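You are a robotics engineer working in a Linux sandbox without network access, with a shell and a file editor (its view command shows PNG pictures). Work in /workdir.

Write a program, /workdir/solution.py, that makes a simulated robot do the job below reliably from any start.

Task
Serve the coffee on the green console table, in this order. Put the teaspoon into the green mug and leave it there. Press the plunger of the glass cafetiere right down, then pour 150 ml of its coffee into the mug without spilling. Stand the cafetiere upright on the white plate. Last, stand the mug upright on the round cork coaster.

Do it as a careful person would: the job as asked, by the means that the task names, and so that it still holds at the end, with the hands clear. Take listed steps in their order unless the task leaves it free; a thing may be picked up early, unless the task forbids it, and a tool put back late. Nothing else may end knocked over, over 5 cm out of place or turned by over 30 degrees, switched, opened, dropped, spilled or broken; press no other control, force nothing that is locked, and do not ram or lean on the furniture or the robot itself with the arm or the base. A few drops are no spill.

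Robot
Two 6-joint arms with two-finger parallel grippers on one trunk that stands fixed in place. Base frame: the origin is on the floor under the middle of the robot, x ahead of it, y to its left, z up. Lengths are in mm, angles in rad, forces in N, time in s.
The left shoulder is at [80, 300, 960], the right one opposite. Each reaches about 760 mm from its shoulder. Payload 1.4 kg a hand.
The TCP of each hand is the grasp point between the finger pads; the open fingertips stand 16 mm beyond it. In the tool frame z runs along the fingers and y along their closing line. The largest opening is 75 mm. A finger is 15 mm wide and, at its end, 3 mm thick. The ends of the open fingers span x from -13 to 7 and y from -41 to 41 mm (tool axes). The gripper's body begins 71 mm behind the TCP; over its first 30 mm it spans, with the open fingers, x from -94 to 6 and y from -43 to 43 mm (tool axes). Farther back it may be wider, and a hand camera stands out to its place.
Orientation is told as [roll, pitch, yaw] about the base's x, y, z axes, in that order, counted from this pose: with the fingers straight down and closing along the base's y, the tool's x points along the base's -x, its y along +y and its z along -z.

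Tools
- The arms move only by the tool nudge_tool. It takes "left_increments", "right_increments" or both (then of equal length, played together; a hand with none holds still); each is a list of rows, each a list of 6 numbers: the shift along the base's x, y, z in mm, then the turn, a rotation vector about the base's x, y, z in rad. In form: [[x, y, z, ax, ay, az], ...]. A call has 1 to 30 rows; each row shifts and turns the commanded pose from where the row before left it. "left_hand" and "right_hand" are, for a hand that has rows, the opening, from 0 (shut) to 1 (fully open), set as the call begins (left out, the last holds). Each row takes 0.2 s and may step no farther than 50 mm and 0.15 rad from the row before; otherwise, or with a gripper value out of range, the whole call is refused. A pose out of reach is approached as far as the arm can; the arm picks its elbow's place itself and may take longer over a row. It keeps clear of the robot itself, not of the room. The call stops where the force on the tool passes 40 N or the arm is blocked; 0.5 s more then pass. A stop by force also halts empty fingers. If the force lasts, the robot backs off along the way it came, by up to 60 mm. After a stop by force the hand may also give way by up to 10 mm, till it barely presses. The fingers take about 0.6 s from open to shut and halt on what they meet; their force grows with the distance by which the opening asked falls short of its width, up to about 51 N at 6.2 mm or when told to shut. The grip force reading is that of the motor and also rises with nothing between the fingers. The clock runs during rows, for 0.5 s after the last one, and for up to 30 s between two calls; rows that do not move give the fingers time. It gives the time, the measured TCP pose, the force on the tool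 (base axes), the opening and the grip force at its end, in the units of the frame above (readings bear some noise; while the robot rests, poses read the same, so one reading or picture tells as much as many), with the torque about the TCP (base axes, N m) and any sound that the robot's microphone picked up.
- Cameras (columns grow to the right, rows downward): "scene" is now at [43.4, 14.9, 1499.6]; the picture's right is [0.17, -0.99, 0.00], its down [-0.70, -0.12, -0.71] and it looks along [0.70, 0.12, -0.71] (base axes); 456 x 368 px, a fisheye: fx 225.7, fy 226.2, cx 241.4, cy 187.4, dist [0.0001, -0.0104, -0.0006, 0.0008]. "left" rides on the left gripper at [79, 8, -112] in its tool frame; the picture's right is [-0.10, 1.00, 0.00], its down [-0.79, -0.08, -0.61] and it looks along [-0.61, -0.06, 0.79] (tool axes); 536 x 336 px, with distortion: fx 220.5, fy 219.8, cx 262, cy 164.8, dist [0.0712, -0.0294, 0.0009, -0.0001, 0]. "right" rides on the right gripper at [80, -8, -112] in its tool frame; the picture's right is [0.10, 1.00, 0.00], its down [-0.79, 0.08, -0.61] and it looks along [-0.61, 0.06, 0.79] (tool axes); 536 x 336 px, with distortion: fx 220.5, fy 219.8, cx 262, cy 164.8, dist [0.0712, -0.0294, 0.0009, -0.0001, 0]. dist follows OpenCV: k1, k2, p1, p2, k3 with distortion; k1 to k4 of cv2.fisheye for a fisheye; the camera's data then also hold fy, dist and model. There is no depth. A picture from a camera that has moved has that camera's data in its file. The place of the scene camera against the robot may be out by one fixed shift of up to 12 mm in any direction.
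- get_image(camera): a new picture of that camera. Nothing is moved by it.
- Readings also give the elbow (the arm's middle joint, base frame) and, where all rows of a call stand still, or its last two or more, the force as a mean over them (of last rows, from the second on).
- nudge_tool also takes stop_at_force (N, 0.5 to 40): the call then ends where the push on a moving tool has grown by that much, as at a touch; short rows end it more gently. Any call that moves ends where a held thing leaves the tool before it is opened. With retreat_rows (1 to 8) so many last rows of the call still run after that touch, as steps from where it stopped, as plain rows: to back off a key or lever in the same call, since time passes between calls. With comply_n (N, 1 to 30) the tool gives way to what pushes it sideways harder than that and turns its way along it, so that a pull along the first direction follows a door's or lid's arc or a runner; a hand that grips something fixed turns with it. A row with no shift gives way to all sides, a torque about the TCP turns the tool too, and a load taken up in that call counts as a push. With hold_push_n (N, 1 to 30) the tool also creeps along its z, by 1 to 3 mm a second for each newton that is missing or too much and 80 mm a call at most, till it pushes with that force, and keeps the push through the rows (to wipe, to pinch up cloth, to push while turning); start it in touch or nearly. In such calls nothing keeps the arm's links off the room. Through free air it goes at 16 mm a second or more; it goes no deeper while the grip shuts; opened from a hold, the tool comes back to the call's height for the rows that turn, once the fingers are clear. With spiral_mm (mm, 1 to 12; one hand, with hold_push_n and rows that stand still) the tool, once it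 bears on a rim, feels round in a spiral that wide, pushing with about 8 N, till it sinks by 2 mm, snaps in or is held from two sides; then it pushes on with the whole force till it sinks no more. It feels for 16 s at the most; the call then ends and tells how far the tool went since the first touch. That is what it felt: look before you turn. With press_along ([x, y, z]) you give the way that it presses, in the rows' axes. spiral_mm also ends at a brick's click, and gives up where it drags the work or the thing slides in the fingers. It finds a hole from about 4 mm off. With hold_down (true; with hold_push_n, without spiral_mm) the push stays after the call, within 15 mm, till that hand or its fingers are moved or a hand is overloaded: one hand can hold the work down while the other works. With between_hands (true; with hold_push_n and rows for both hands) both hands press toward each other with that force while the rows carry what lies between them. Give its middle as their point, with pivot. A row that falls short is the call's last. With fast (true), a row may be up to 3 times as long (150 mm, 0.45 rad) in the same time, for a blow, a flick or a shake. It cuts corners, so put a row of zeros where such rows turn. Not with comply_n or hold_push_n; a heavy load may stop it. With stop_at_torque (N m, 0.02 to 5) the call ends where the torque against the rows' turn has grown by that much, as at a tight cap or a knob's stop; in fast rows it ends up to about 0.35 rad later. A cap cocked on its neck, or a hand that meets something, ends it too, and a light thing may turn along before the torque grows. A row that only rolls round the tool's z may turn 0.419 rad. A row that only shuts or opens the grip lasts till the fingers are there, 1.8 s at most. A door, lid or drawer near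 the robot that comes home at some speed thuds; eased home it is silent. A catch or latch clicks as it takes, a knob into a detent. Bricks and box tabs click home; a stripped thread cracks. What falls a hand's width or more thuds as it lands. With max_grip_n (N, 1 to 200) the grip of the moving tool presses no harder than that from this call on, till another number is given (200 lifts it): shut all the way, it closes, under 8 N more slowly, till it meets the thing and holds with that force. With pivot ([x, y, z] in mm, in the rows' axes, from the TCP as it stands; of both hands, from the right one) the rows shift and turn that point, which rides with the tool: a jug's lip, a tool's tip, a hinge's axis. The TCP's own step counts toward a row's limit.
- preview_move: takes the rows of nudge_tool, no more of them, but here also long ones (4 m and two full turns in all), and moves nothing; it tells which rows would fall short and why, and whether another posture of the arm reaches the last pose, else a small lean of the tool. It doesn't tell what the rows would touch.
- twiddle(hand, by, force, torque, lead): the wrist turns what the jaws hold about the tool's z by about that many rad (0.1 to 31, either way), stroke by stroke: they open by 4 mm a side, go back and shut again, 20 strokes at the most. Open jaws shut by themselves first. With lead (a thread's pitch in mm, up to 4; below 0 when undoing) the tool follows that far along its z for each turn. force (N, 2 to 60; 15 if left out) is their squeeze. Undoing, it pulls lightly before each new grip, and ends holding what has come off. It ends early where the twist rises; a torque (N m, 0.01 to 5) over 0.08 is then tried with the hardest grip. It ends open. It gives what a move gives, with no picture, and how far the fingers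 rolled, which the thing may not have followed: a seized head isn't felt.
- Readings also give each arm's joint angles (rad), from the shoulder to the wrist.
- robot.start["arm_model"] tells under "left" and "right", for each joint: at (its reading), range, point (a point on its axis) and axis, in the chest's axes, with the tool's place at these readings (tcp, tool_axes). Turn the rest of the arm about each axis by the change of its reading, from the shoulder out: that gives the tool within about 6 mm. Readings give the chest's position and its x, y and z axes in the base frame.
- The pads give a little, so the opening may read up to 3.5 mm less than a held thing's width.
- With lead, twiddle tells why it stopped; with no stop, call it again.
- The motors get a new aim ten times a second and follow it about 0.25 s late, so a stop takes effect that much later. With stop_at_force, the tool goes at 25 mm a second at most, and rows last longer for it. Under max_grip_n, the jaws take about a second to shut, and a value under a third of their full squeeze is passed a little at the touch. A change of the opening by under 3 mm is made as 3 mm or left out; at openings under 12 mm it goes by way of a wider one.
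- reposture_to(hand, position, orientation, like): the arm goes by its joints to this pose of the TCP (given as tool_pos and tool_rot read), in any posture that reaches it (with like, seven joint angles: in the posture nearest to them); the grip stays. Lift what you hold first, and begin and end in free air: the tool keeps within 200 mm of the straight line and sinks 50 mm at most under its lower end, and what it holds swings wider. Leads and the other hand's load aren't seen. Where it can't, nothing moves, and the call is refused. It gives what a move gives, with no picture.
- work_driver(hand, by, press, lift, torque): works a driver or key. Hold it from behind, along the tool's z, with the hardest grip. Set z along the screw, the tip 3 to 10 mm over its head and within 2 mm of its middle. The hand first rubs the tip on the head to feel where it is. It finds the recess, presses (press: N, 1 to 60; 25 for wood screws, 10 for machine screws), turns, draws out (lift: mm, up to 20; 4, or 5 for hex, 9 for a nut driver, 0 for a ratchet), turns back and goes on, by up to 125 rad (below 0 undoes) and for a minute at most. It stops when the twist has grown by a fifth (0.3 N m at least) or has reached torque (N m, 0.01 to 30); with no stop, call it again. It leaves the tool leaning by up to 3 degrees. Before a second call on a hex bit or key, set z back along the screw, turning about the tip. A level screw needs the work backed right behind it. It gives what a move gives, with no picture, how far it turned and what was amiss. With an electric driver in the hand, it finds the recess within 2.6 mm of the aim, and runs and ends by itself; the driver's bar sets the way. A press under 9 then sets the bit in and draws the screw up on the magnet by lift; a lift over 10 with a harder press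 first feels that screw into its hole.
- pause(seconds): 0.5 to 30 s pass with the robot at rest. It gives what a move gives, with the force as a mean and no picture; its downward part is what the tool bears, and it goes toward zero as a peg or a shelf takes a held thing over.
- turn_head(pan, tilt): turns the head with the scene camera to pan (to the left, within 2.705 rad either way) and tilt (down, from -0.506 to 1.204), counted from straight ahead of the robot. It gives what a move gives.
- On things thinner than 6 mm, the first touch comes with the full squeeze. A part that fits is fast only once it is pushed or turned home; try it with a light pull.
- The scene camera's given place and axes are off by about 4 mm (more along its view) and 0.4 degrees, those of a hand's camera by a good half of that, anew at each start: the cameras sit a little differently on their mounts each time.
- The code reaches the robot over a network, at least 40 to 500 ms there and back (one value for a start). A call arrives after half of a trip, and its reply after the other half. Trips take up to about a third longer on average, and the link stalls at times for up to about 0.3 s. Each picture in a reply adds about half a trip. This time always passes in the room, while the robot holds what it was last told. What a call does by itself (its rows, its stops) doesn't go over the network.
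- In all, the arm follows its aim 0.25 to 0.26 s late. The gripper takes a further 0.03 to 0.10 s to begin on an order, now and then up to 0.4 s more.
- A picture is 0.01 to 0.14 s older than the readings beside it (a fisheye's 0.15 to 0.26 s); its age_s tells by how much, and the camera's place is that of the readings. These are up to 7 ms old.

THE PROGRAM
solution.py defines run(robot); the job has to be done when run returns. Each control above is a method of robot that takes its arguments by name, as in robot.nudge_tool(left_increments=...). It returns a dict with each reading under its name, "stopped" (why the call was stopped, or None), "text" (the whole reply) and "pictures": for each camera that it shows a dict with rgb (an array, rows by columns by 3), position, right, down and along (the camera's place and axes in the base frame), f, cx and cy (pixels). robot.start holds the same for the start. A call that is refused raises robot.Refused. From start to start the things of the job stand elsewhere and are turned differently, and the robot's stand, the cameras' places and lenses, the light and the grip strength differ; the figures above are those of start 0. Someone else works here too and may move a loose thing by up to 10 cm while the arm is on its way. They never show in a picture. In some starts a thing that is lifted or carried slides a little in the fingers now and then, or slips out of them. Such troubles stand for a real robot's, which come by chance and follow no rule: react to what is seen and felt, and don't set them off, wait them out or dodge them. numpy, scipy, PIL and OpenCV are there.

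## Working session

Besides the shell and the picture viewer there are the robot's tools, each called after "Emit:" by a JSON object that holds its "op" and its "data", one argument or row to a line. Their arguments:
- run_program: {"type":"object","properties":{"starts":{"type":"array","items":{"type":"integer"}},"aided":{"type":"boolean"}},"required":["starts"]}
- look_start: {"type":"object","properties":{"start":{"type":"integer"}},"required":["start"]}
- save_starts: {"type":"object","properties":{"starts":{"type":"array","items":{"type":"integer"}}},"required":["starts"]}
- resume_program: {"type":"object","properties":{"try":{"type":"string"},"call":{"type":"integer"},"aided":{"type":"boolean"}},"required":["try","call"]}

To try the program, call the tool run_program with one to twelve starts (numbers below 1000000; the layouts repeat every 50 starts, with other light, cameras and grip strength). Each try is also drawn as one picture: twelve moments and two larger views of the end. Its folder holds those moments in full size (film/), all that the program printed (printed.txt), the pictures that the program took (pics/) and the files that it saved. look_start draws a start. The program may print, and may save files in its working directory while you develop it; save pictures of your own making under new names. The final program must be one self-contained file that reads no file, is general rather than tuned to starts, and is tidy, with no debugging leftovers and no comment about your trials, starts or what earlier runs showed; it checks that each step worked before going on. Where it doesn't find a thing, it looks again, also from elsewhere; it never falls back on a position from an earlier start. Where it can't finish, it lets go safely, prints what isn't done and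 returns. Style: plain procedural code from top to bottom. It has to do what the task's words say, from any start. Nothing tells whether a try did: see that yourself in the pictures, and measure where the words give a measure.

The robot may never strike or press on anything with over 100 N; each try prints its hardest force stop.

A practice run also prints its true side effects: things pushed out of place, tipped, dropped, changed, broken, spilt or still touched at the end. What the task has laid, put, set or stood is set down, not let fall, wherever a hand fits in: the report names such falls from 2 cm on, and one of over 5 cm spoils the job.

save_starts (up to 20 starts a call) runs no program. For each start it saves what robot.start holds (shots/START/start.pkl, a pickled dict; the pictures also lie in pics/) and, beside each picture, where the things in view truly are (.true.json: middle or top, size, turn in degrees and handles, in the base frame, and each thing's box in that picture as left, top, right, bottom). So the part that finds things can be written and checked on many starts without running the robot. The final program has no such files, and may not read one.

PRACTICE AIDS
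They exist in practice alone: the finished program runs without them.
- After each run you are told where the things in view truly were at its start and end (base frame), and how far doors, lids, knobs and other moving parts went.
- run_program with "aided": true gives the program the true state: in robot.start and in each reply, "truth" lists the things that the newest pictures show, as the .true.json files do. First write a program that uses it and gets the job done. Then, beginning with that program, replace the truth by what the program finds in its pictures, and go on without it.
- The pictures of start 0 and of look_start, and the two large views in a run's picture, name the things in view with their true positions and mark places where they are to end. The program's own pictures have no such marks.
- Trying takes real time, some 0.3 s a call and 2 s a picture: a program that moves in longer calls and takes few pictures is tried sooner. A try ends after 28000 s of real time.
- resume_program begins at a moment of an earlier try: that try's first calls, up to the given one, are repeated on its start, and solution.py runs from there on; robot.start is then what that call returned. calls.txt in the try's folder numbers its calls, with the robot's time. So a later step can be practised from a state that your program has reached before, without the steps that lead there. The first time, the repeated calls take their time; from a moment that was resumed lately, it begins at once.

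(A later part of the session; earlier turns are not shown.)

View /workdir/v/a.png

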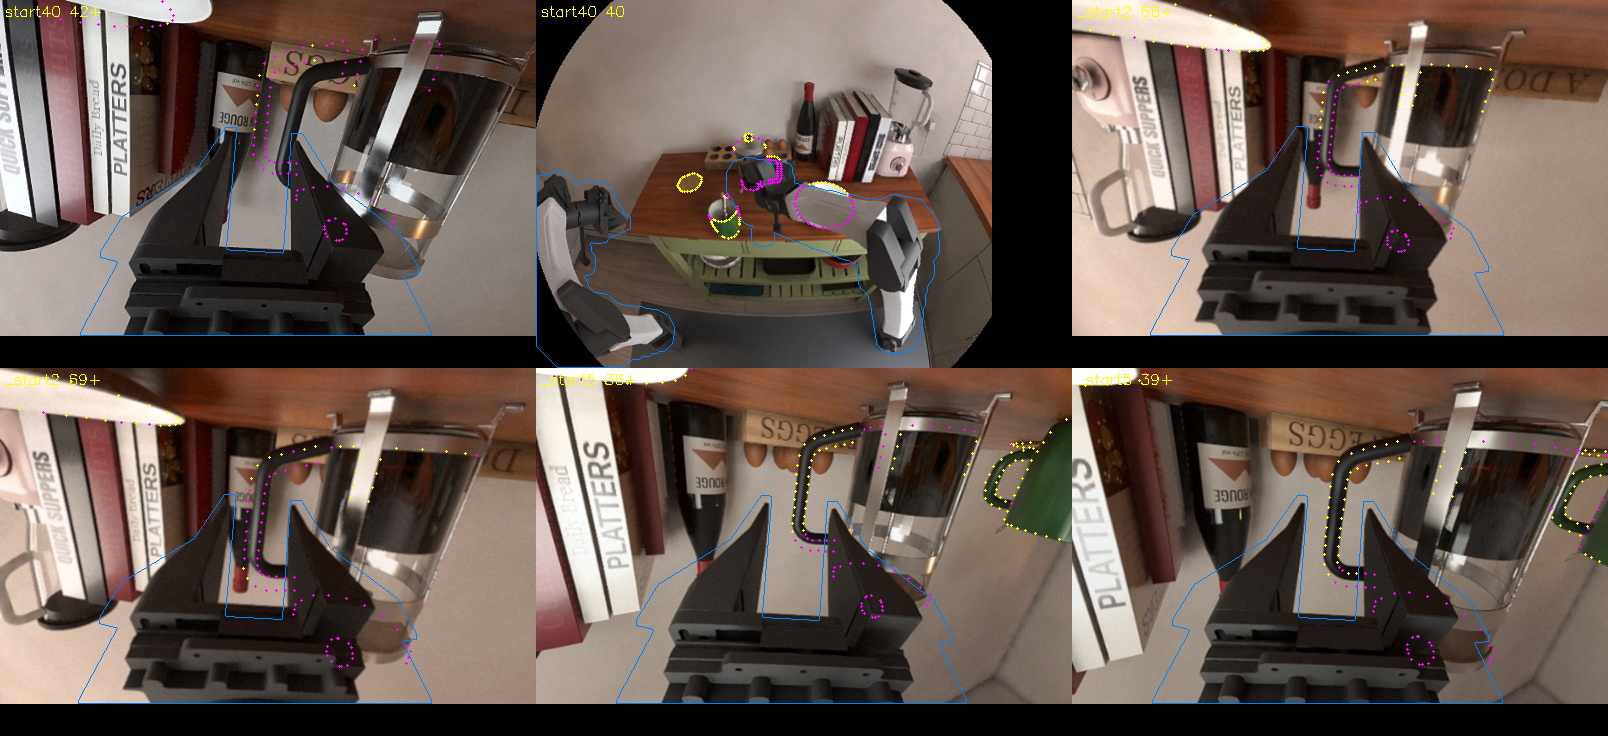

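```bash
cd /workdir; ls; wc -l src/*.py; cat build.sh
```

```text
__pycache__
build.sh
common.py
cs.py
dv.py
e1.py
elib.py
err1.py
err2.py
kin0.py
kp.py
lg.sh
lib0.py
mont.py
pics
runs
shots
sol_023.py
solution.py
src
srch.py
start0
t.py
t2.py
tab.py
uw.py
v
vis0.py
vw.py
   21 src/collect.py
   84 src/dev.py
  169 src/p1.py
  336 src/p2.py
  177 src/p3.py
  290 src/p4.py
  261 src/p5.py
  231 src/p6.py
   32 src/p9.py
    3 src/x0.py
   15 src/x1.py
 1619 total
#!/bin/bash
# build.sh            -> final ; build.sh exp.py -> dev build with exp.py (defines TRACE, dev_run)
cd /workdir
if [ -z "$1" ]; then cat src/p[1-9].py > solution.py; else cat src/p[1-9].py "$1" src/dev.py > solution.py; fi
python -m py_compile solution.py && wc -l solution.py
```

```bash
cd /workdir; cat src/p1.py src/p2.py
```

```text
"""Serve coffee: spoon into the mug, press the plunger, pour 150 ml, cafetiere onto the plate, mug onto the coaster.

Lengths are in mm and angles in rad. A pose is a pair (position, rotation matrix) in the base frame.
"""
from itertools import product
from types import SimpleNamespace

import cv2
import numpy as np
from scipy.ndimage import map_coordinates
from scipy.spatial.transform import Rotation

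DEG = np.pi / 180
EX, EY, UP = np.eye(3)
TABLE = 912.0
SIDE = {"left": 1.0, "right": -1.0}


# ---------------------------------------------------------------- geometry

def length(v):
    return np.linalg.norm(v, axis=-1)


def unit(v):
    return v / (length(v)[..., None] + 1e-9)


def ramp(x, zero, one):
    return np.clip((x - zero) / (one - zero), 0, 1)


def wrap(angle):
    return (angle + np.pi) % (2 * np.pi) - np.pi


def toward(angle):
    """Level unit vectors with these bearings."""
    return np.stack([np.cos(angle), np.sin(angle), np.zeros_like(angle)], -1)


def bearing(v):
    return np.arctan2(v[..., 1], v[..., 0])


def spin(vector):
    """Rotation matrix of a rotation vector."""
    return cv2.Rodrigues(np.asarray(vector, float))[0]


def turn_between(a, b):
    return Rotation.from_matrix(b @ a.T).as_rotvec()


def yawed(points, angle):
    """Points turned about the vertical; the angles broadcast against them."""
    c, s = np.cos(angle), np.sin(angle)
    x, y, z = np.moveaxis(points, -1, 0)
    return np.stack(np.broadcast_arrays(c * x - s * y, s * x + c * y, z), -1)


def aim(heading, pitch, roll=0.0):
    """Tool axes for fingers that point along a bearing, pitched down from level; unrolled, the camera is below."""
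    return spin(UP * heading) @ spin(EY * (np.pi / 2 + pitch)) @ spin(UP * roll)


def compose(a, b):
    return a[0] + a[1] @ b[0], a[1] @ b[1]


def inverse(a):
    return -a[0] @ a[1], a[1].T


def shifted(pose, shift):
    return pose[0] + shift, pose[1]


def between_poses(a, b, share):
    return a[0] + (b[0] - a[0]) * share, spin(turn_between(a[1], b[1]) * share) @ a[1]


def line(a, b, step=30.0, turn=0.12):
    """Poses on the straight way from a (left out) to b."""
    n = int(max(1, np.ceil(length(b[0] - a[0]) / step), np.ceil(length(turn_between(a[1], b[1])) / turn)))
    return [between_poses(a, b, share) for share in np.arange(1, n + 1) / n]


# ---------------------------------------------------------------- the arms

UPPER_ARM, FOREARM, WRIST_LINK, ELBOW_BEND = 264.0, 252.3, 74.0, 0.2401
WRIST_TO_TCP = np.array([44.0, 0.0, 166.3])
JOINT_LOW = np.array([-1.7, -1.4, 0.75, -1.5, -1.5, -2.0])
JOINT_HIGH = np.array([1.7, 1.6, 2.9, 1.5, 1.5, 2.0])
LEEWAY = np.array([0.1, 0.1, 0.35, 0.03, 0.03, 0.05])         # of the commands beyond that range
STIFFNESS = np.array([80.0, 80.0, 80.0, 10.0, 10.0, 10.0])      # N m per rad
FRICTION = np.array([0.25, 0.45, 0.55, 0.5, 0.4, 0.35]) * DEG    # by how much a moving joint trails,
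LOAD_FRICTION = 0.08                                             # and its share of what a load bends it


def shoulder(hand):
    return np.array([60.0, 300.0 * SIDE[hand], 960.0])


def skeleton(hand, q):
    """A point on each joint's axis, the axes, and the tool pose."""
    ahead, across = toward(q[0]), toward(q[0] + np.pi / 2)
    slopes = np.array([q[1], q[1] + q[2] - ELBOW_BEND, q[1] + q[2] + q[3]])
    links = np.outer(np.sin(slopes), ahead) + np.outer(np.cos(slopes), UP)
    points = shoulder(hand) + np.cumsum([0 * UP, 20 * ahead, UPPER_ARM * links[0], FOREARM * links[1],
                                         WRIST_LINK * links[2], 0 * UP], 0)
    wrist = spin(UP * q[0]) @ spin(EY * slopes[2])
    tool = wrist @ spin(EX * q[4]) @ spin(UP * q[5])
    axes = np.array([UP, across, across, across, wrist[:, 0], tool[:, 2]])
    return points, axes, (points[5] + tool @ WRIST_TO_TCP, tool)


def tool_pose(hand, q):
    return skeleton(hand, q)[2]


def joints_for(hand, pose):
    """Joint angles for a tool pose; out of reach, the elbow comes out straight, which is beyond its range."""
    wrist = pose[0] - pose[1] @ WRIST_TO_TCP - shoulder(hand)
    swing = bearing(wrist)
    m = spin(-UP * swing) @ pose[1]
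    slope = np.arctan2(m[0, 2], m[2, 2]) % (2 * np.pi)
    out = np.hypot(wrist[0], wrist[1]) - 20 - WRIST_LINK * np.sin(slope)
    up = wrist[2] - WRIST_LINK * np.cos(slope)
    bend = np.arccos(np.clip((out ** 2 + up ** 2 - UPPER_ARM ** 2 - FOREARM ** 2) / (2 * UPPER_ARM * FOREARM), -1, 1))
    lift = np.arctan2(out, up) - np.arctan2(FOREARM * np.sin(bend), UPPER_ARM + FOREARM * np.cos(bend))
    return np.array([swing, lift, bend + ELBOW_BEND, slope - lift - bend - ELBOW_BEND,
                     -np.arcsin(np.clip(m[1, 2], -1, 1)), np.arctan2(m[1, 0], m[1, 1])])


def joint_margin(q):
    return min(np.min(q - JOINT_LOW), np.min(JOINT_HIGH - q))


def read_pose(reading, hand):
    rotation = Rotation.from_euler("xyz", reading[hand + "_tool_rot"]).as_matrix() @ np.diag([-1.0, 1.0, -1.0])
    return np.array(reading[hand + "_tool_pos"], float), rotation


def sag(hand, q, weight, centre):
    """How far the command must lead each joint to bear a weight (N) at a point of the tool frame."""
    points, axes, (tcp, tool) = skeleton(hand, q)
    return weight * np.cross(axes, tcp + tool @ centre - points)[:, 2] / 1000 / STIFFNESS


def hand_balls(gap):
    """Balls (x, y, z, radius) in the tool frame that cover the fingers, the gripper and its camera."""
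    finger = [(1, 2, 11, 5), (-1, 4, -2, 8), (-5, 7, -18, 12), (-8, 12, -38, 15), (-12, 16, -56, 19),
              (-28, 7, -22, 10), (-44, 10, -42, 15), (-50, 14, -58, 18), (-78, 10, -60, 15)]
    fingers = [(x, side * (gap / 2 + y), z, r) for side in (-1, 1) for x, y, z, r in finger]
    body = [(x, y, -86, 22) for x in (-14, -44, -74) for y in (-28, 0, 28)]
    return np.array(fingers + body + [(-44, 0, -125, 34), (20, 0, -125, 14), (50, 0, -125, 12), (84, 0, -124, 19)])


def arm_balls(hand, q, gap):
    """Balls (x, y, z, radius) in the base frame that cover an arm, from the fingertips to the shoulder."""
    points, axes, (tcp, tool) = skeleton(hand, q)
    balls = hand_balls(gap)
    balls[:, :3] = tcp + balls[:, :3] @ tool.T
    slope = q[1] + q[2] + np.pi / 2
    crook = points[2] - 60 * (toward(q[0]) * np.sin(slope) + UP * np.cos(slope))
    links = [(points[4] - 60 * axes[4], points[4], 3, 40), (points[4], points[3], 3, 42),
             (points[3], crook, 7, 42), (crook, points[2], 2, 55), (points[2], points[1], 6, 45)]
    return np.vstack([balls] + [np.c_[np.linspace(a, b, n), np.full(n, r)] for a, b, n, r in links])


# ---------------------------------------------------------------- outlines of the things
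# A thing's frame has its origin on the table; x points to the handle of the mug or the cafetiere, and along the
# spoon to the tip of its bowl. An outline is a table with a row for each edge point: place, tangent, the side from
# which it can be seen, distance from that place to the silhouette, the shade inside, and whether yaw leaves it alone.

GREEN, WHITE, CORK, STEEL, BLACK, DARK, WOOD, LIGHT = range(8)
KNOB_UP, KNOB_DOWN = 327.0, 209.0
BODY = {"mug": (43.0, 100.0), "pot": (47.0, 185.0)}     # radius and height of what hides other things
MUG_WALL = np.array([(33, 2), (38, 15), (41, 35), (42.5, 60), (43, 98)])
MUG_HANDLE = [(48, 86), (60, 85), (72, 78), (77, 62), (75, 45), (65, 32), (48, 28)]
POT_HANDLE = [(55, 137), (80, 138), (90, 134), (95, 122), (95, 55), (92, 45), (84, 39), (55, 30)]
SPOON_STEM = np.array([(-116, 1.5, 4.5), (-92, 2, 4.5), (-68, 6, 3.5), (-48, 11, 2.8), (-30, 13, 2.5)])


def resample(points, n):
    points = np.array(points, float)
    along = np.r_[0, np.cumsum(length(np.diff(points, axis=0)))]
    return np.stack([np.interp(np.linspace(0, along[-1], n), along, column) for column in points.T], 1)


def upright(profile):
    """Points (x, z) of a profile as points of the plane y = 0."""
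    return np.outer(profile[:, 0], EX) + np.outer(profile[:, 1], UP)


def edge(points, shade, radius=0.0, facing=0.0, is_round=False, tangent=None):
    """Outline rows for a curve that runs anticlockwise round its shade, as the viewer sees it."""
    rows = np.zeros((len(points), 12))
    rows[:, :3], rows[:, 6:9], rows[:, 9], rows[:, 10], rows[:, 11] = points, facing, radius, shade, is_round
    rows[:, 3:6] = unit(np.gradient(points, axis=0)) if tangent is None else tangent
    return rows


def tube(points, shade, radius, **kind):
    tangent = unit(np.gradient(points, axis=0))
    return np.vstack([edge(points, shade, radius, tangent=side * tangent, **kind) for side in (1, -1)])


def circle(radius, height, shade, n, outward=0.0, sense=1):
    """A level circle, seen from outside (outward 1), from across the middle (-1) or from anywhere (0)."""
    spokes = toward(np.arange(n) * 2 * np.pi / n)
    return edge(radius * spokes + height * UP, shade, facing=outward * spokes, is_round=True,
                tangent=sense * np.cross(UP, spokes))


def knob_outline(height):
    angles = np.arange(8) * np.pi / 4
    return np.vstack([edge(np.tile(height * UP, (8, 1)), BLACK, 12.0, is_round=True,
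                           tangent=np.outer(np.cos(angles), UP) + np.outer(np.sin(angles), across))
                      for across in (EX, EY)])


def mug_outline():
    wall = resample(MUG_WALL, 12)[1:]
    return np.vstack([tube(wall[:, 1:] * UP, GREEN, wall[:, 0], is_round=True), circle(33, 1, GREEN, 20, 1),
                      circle(41, 100, GREEN, 32, 1, -1), tube(upright(resample(MUG_HANDLE, 12)), GREEN, 5.0)])


def pot_outline(knob):
    parts = [knob_outline(knob), circle(49, 178, STEEL, 16, -1), tube(upright(resample(POT_HANDLE, 22)), DARK, 5.7),
             tube(np.outer([168, 174, 180], UP), STEEL, 49.0, is_round=True)]
    for middle in np.arange(4) * np.pi / 2:         # the coffee shows between the four steel straps
        spokes = toward(middle + np.linspace(-30, 30, 5) * DEG)
        parts.append(edge(45 * spokes + 24 * UP, BLACK, facing=spokes, is_round=True))
        for side in (-1, 1):
            spoke = toward(middle + side * 38 * DEG)
            parts.append(edge(46 * spoke + np.outer([30, 38, 46, 54], UP), BLACK, facing=spoke, tangent=side * UP))
    return np.vstack(parts)


def spoon_outline():
    stem = resample(SPOON_STEM, 12)
    bowl = toward(np.linspace(-145, 145, 13) * DEG) * [21, 14, 0] + 8 * UP
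    end = edge(np.array([(-118, 2, 1.5), (-118, 0, 1.5), (-118, -2, 1.5)]), STEEL)
    return np.vstack([tube(upright(stem), STEEL, stem[:, 2]), edge(bowl, STEEL, is_round=True), end])


def outline(s, name):
    if name == "pot":
        return pot_outline(s.knob)
    return {"mug": mug_outline, "spoon": spoon_outline, "plate": lambda: circle(99, 19, WHITE, 40),
            "coaster": lambda: circle(50, 3, CORK, 28)}[name]()


def behind_cylinder(points, eye, radius, height):
    """Whether an upright cylinder at the origin stands between points and the eye."""
    ray = eye - points
    t = np.clip(-np.sum(points[..., :2] * ray[..., :2], -1) / np.sum(ray[..., :2] ** 2, -1), 0, 1)
    nearest = points + t[..., None] * ray
    depth = np.sqrt(np.maximum(radius ** 2 - np.sum(nearest[..., :2] ** 2, -1), 0))
    return (t > 0) & (depth > 0) & (nearest[..., 2] - depth * ray[..., 2] / length(ray[..., :2]) < height)


def silhouette(rows, eye, name):
    """Edge points of an outline as seen from the eye (in the thing's frame), their outward normals, and which show."""
    sight = eye - rows[:, :3]
    tangent, radius = rows[:, 3:6], rows[:, 9:10]
    square = sight - tangent * np.sum(sight * tangent, -1, keepdims=True)
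    near = np.clip(radius / length(square)[..., None], 0, 0.95)
    normal = unit(np.cross(tangent, sight)) * np.sqrt(1 - near ** 2) + unit(square) * near
    points = rows[:, :3] + radius * normal
    shows = np.sum(unit(sight) * rows[:, 6:9], -1) >= 0.25 * length(rows[:, 6:9])
    if name in BODY:
        sticks_out = length(rows[:, :2]) > BODY[name][0] + 4
        shows &= ~(sticks_out & behind_cylinder(points, eye, *BODY[name]))
    return points, normal, shows


# ---------------------------------------------------------------- pictures
# One Kalman filter holds what is uncertain: the joints' offsets, the cameras' mounts and the places of the things.

SLOT = {"left": slice(0, 6), "right": slice(6, 12), "left camera": slice(12, 18), "right camera": slice(18, 24),
        "scene camera": slice(24, 30), "mug": slice(30, 33), "pot": slice(33, 36), "spoon": slice(36, 39),
        "plate": slice(39, 42), "coaster": slice(42, 45)}
THINGS = ("mug", "pot", "plate", "coaster", "spoon")
SPREAD = np.r_[[2 * DEG] * 12, ([1.5] * 3 + [0.2 * DEG] * 3) * 2, [7.0] * 3, [0.3 * DEG] * 3,
               [6.0, 6.0, 8 * DEG] * 5]
DRIFT = np.r_[[0.2 * DEG] * 12, [0.0] * 12, [0.5] * 3, [0.0] * 3, [0.4, 0.4, 0.5 * DEG] * 5]     # from picture to picture
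ENOUGH_SUPPORT = {"mug": 0.3, "pot": 0.17, "plate": 0.4, "coaster": 0.25, "spoon": 0.3}


def forget(s, name, spread=None):
    """Make a part of the estimate uncertain again."""
    slot = SLOT[name]
    s.cov[slot, :] = s.cov[:, slot] = 0
    s.cov[slot, slot] = np.diag(np.square(SPREAD[slot] if spread is None else spread))


def place(s, name):
    return np.r_[s.x[SLOT[name]][:2], s.base[name]]


def yaw(s, name):
    return wrap(s.x[SLOT[name]][2])


def true_joints(s, hand):
    return joints_for(hand, read_pose(s.reading, hand)) + s.x[SLOT[hand]]


def camera_as_read(picture):
    return np.array(picture["position"], float), np.array([picture[k] for k in ("right", "down", "along")], float).T


def camera_pose(view, x):
    mount = x[SLOT[view.name + " camera"]]
    if view.name == "scene":
        return view.mount[0] + mount[:3], spin(mount[3:]) @ view.mount[1]
    tool = tool_pose(view.name, view.joints + x[SLOT[view.name]])
    return compose(tool, (view.mount[0] + mount[:3], spin(mount[3:]) @ view.mount[1]))


def project(view, camera, points):
    """Pixels of points; those that the lens cannot show land far outside the picture."""
    x, y, z = np.moveaxis((points - camera[0]) @ camera[1], -1, 0)
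    lens, k, r = view.picture, view.picture["dist"], np.hypot(x, y) + 1e-9
    angle = np.arctan2(r, z)
    if lens["model"] == "fisheye":
        scale = angle * np.polyval([k[3], k[2], k[1], k[0], 1], angle ** 2) / r
    else:
        t = np.tan(np.minimum(angle, 1.45))
        scale = t * np.polyval([k[4], k[1], k[0], 1], np.minimum(t * t, 2.4)) / r
    return np.stack([lens["cx"] + lens["f"] * x * scale, lens["cy"] + lens["fy"] * y * scale], -1)


def shade_maps(rgb):
    """How much each pixel looks like each shade, after balancing the picture on its bright grey parts."""
    image = cv2.GaussianBlur(np.float32(rgb), (0, 0), 0.7)
    pixels = image[::4, ::4].reshape(-1, 3)
    grey = pixels[(pixels.max(1) < 1.6 * pixels.min(1)) & (pixels.max(1) < 245) & (pixels.min(1) > 70)]
    white = np.median(grey[grey[:, 1] >= np.median(grey[:, 1])], 0) if len(grey) > 200 else [162, 150, 142]
    r, g, b = np.moveaxis(image / np.float32(white), -1, 0)
    red, yellow, bright = (r - g) / (r + g + 0.07), (g - b) / (g + b + 0.07), np.maximum(r, g)
    green = ramp(yellow - red, 0.08, 0.36)
    return np.stack([green, ramp(b, 0.35, 1.2), ramp(g, 0.38, 0.58) * ramp(yellow, 0.04, 0.12) * ramp(red, 0.0, 0.06),
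                     ramp(red, 0.23, 0.05) * ramp(bright, 0.1, 0.3) * (1 - green), ramp(bright, 0.7, 0.15) * (1 - green),
                     ramp(bright, 0.9, 0.3) * ramp(red, 0.25, 0.08) * (1 - green), ramp(red, 0.12, 0.19),
                     np.log(bright + 0.03)])


def robot_mask(s, view):
    """The pixels that the robot itself covers."""
    camera, mask = camera_pose(view, s.x), np.zeros(view.picture["rgb"].shape[:2], np.uint8)
    ring = toward(np.arange(10) * np.pi / 5)
    for hand in SIDE:
        gap, shapes = s.reading[hand + "_finger_gap"], []
        if hand == view.name:
            shapes.append(np.array(list(product((8, -94), (-45, 45), (-70, -100)))))
            finger = np.array([(7, 0, 16), (7, 3, 16), (-5, 3, 16), (7, 7, -8), (7, 0, -70), (7, 12, -30),
                               (-60, 0, -40), (-60, 14, -40), (7, 12, -70)]) + gap / 2 * EY
            root = np.array([(7, 12, -30), (7, 32, -58), (7, 32, -72), (7, 0, -72), (-50, 20, -50)]) + gap / 2 * EY
            shapes += [part * [1, side, 1] for part in (finger, root) for side in (-1, 1)]
            outlines = [project(view, view.mount, shape) for shape in shapes]
        else:
            balls = arm_balls(hand, true_joints(s, hand), gap)
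            outlines = []
            for ball in balls[unit(balls[:, :3] - camera[0]) @ camera[1][:, 2] > 0.3]:
                sight = unit(ball[:3] - camera[0])
                across = unit(np.cross(sight, camera[1][:, 0]))
                outlines.append(project(view, camera, ball[:3] + (ball[3] + 6) * ring @ [across, np.cross(sight, across), sight]))
        for points in outlines:
            cv2.fillConvexPoly(mask, cv2.convexHull(np.int32(np.round(points))), 1)
    return cv2.dilate(mask, np.ones((7, 7), np.uint8)) > 0


def make_view(s, name, picture):
    view = SimpleNamespace(name=name, picture=picture, mount=camera_as_read(picture), shades=shade_maps(picture["rgb"]))
    if name != "scene":
        view.joints = joints_for(name, compose(view.mount, inverse(s.mount[name])))
        view.mount = s.mount[name]
    view.shades[:, robot_mask(s, view)] = np.nan
    return view


def sample(view, shade, pixels):
    """Shade values at pixels; NaN outside the picture and on the robot."""
    where = np.broadcast_arrays(shade, pixels[..., 1], pixels[..., 0])
    return map_coordinates(view.shades, where, order=1, cval=np.nan)


def hidden_by_others(s, name, points, eye):
    hidden = np.zeros(points.shape[:-1], bool)
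    for other in BODY:
        if other != name and other in s.known:
            hidden |= behind_cylinder(points - place(s, other), eye - place(s, other), *BODY[other])
    return hidden


def contrasts(s, view, name, rows, spots):
    """For each spot (x, y, yaw) and outline row: the shade inside less that outside; NaN where it cannot be seen."""
    camera = camera_pose(view, s.x)
    origin, angle = np.c_[spots[:, :2], np.full(len(spots), s.base[name])][:, None], spots[:, 2:]
    points, normal, shows = silhouette(rows, yawed(camera[0] - origin, -angle), name)
    points, normal = origin + yawed(points, angle), yawed(normal, angle)
    step = np.clip(length(points - camera[0]) / 160, 2.5, 5.0)[..., None]
    depth = np.where(rows[:, 9:10] > 0, np.minimum(step, rows[:, 9:10]), step)
    inside, outside = (sample(view, rows[:, 10], project(view, camera, points + d * normal)) for d in (-depth, step))
    return np.where(shows & ~hidden_by_others(s, name, points, camera[0]), inside - outside, np.nan)


def scores(s, views, name, rows, spots):
    """The evidence for a thing at each spot: edges that show count for it, edges that are missing against it."""
    parts = np.array_split(spots, 1 + len(spots) // 2000)
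    return sum(np.concatenate([np.nansum(contrasts(s, view, name, rows, part) - 0.15, 1) for part in parts])
               for view in views)


def support(s, views, name, spot):
    """The mean contrast of a thing's outline at a spot; it is low as well where little of it can be seen."""
    rows = outline(s, name)
    found = np.hstack([contrasts(s, view, name, rows, spot[None]) for view in views])
    return np.nansum(found) / max(np.isfinite(found).sum(), 0.25 * len(rows))


def search(s, views, name, middle, reach):
    """The best spot (x, y, yaw) for a thing within reach (along x and y) of a place."""
    rows = outline(s, name)
    xs, ys = (middle[i] + np.arange(-reach[i], reach[i] + 1, 5.0) for i in (0, 1))
    spots = np.array(list(product(xs, ys, [0.0])))
    spots = spots[np.argsort(-scores(s, views, name, rows[rows[:, 11] > 0][::2], spots))[:60]]
    if not rows[:, 11].all():
        spots = (spots[:, None] + np.outer(np.arange(-180, 180, 5) * DEG, UP)).reshape(-1, 3)
    best = spots[np.argmax(scores(s, views, name, rows, spots))]
    spots = best + np.array(list(product([-2.0, 0, 2], [-2.0, 0, 2], np.arange(-4, 5, 2) * DEG)))
    return spots[np.argmax(scores(s, views, name, rows, spots))]


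def find_edges(view, shade, pixels, normal, reach):
    """How far along its normal each edge point finds the sharpest fall of its shade, and how sharp that is."""
    offsets = np.arange(-reach - 2, reach + 2.01, 0.5)
    profile = sample(view, shade[:, None], pixels[:, None] + offsets[:, None] * normal[:, None])
    fall, offsets = np.nan_to_num(profile[:, :-6] - profile[:, 6:]), offsets[3:-3]
    best = np.argmax((fall * (1 - 0.3 * (offsets / (reach + 1)) ** 2))[:, 1:-1], 1) + 1
    before, peak, after = (fall[np.arange(len(best)), best + i] for i in (-1, 0, 1))
    between = np.clip((after - before) / np.maximum(2 * peak - before - after, 1e-3), -1, 1)
    return offsets[best] + 0.25 * between, np.clip(peak, 0, 1)


def expected_edges(s, view, names, x, root):
    """Shades, pixels and normals of the things' edge points under estimate x, and the pixels' slopes along root."""
    eye, parts = camera_pose(view, x)[0], []
    for name in names:
        rows, spot = outline(s, name), x[SLOT[name]]
        origin = np.r_[spot[:2], s.base[name]]
        points, normal, shows = silhouette(rows, yawed(eye - origin, -spot[2]), name)
        shows &= ~hidden_by_others(s, name, origin + yawed(points, spot[2]), eye)
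        parts.append(np.c_[points + origin[2] * UP, normal, rows[:, 3:6], rows[:, 10], np.full(len(rows), SLOT[name].start)][shows])
    table = np.vstack(parts)
    slot = table[:, 10].astype(int)

    def pixels_at(x, shift=0.0):
        origin = np.c_[x[slot], x[slot + 1], np.zeros(len(slot))]
        return project(view, camera_pose(view, x), origin + yawed(table[:, :3] + shift, x[slot + 2]))

    pixels = pixels_at(x)
    normal = unit(pixels_at(x, 0.2 * table[:, 6:9]) - pixels)[:, ::-1] * [1, -1]
    normal *= np.sign(np.sum((pixels_at(x, 0.2 * table[:, 3:6]) - pixels) * normal, 1))[:, None]
    slopes = np.stack([(pixels_at(x + 0.01 * column) - pixels) * 100 for column in root.T], -1)
    return table[:, 9], pixels, normal, slopes


def rough_fit(view, shade, pixels, normal, slopes):
    """Try the three ways in which the estimate moves the picture most; gives the best step, in standard deviations."""
    inside = np.isfinite(sample(view, shade, pixels))
    if inside.sum() < 10:
        return np.zeros(slopes.shape[-1])
    _, size, ways = np.linalg.svd(slopes[inside].reshape(-1, slopes.shape[-1]), full_matrices=False)
    size = size[:3] / np.sqrt(inside.sum())
    steps = np.array(list(product(*(np.linspace(-2.8, 2.8, 1 + 2 * int(min(k, 12))) * (k >= 1) for k in size))))
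    steps = steps[length(steps) < 3.3] @ ways[:3]
    moved = pixels + np.einsum("nij,kj->kni", slopes, steps)
    contrast = sample(view, shade, moved - 3 * normal) - sample(view, shade, moved + 3 * normal)
    return steps[np.argmax(np.nansum(contrast, 1) - 0.5 * length(steps) ** 2)]


def refine(s, view, names):
    """Fit the outlines of these things to a picture, and update the estimate with what it shows."""
    if not names:
        return
    drift = DRIFT.copy()
    for hand in SIDE:
        drift[SLOT[hand]] *= hand == view.name
    root = np.linalg.cholesky(s.cov + np.diag(drift ** 2 + 1e-12))
    step = rough_fit(view, *expected_edges(s, view, names, s.x, root))
    for reach in (8, 6, 4, 3, 2, 2):
        shade, pixels, normal, slopes = expected_edges(s, view, names, s.x + root @ step, root)
        miss, strength = find_edges(view, shade, pixels, normal, reach)
        slopes = np.einsum("ni,nij->nj", normal, slopes)
        miss = miss + slopes @ step
        for _ in range(5):
            weight = 0.5 * strength ** 2 / (1 + ((miss - slopes @ step) / (0.4 * reach + 0.4)) ** 2) ** 2
            information = slopes.T @ (slopes * weight[:, None]) + np.eye(len(step))
            step = np.linalg.solve(information, slopes.T @ (weight * miss))
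    s.x, s.cov = s.x + root @ step, root @ np.linalg.inv(information) @ root.T
```

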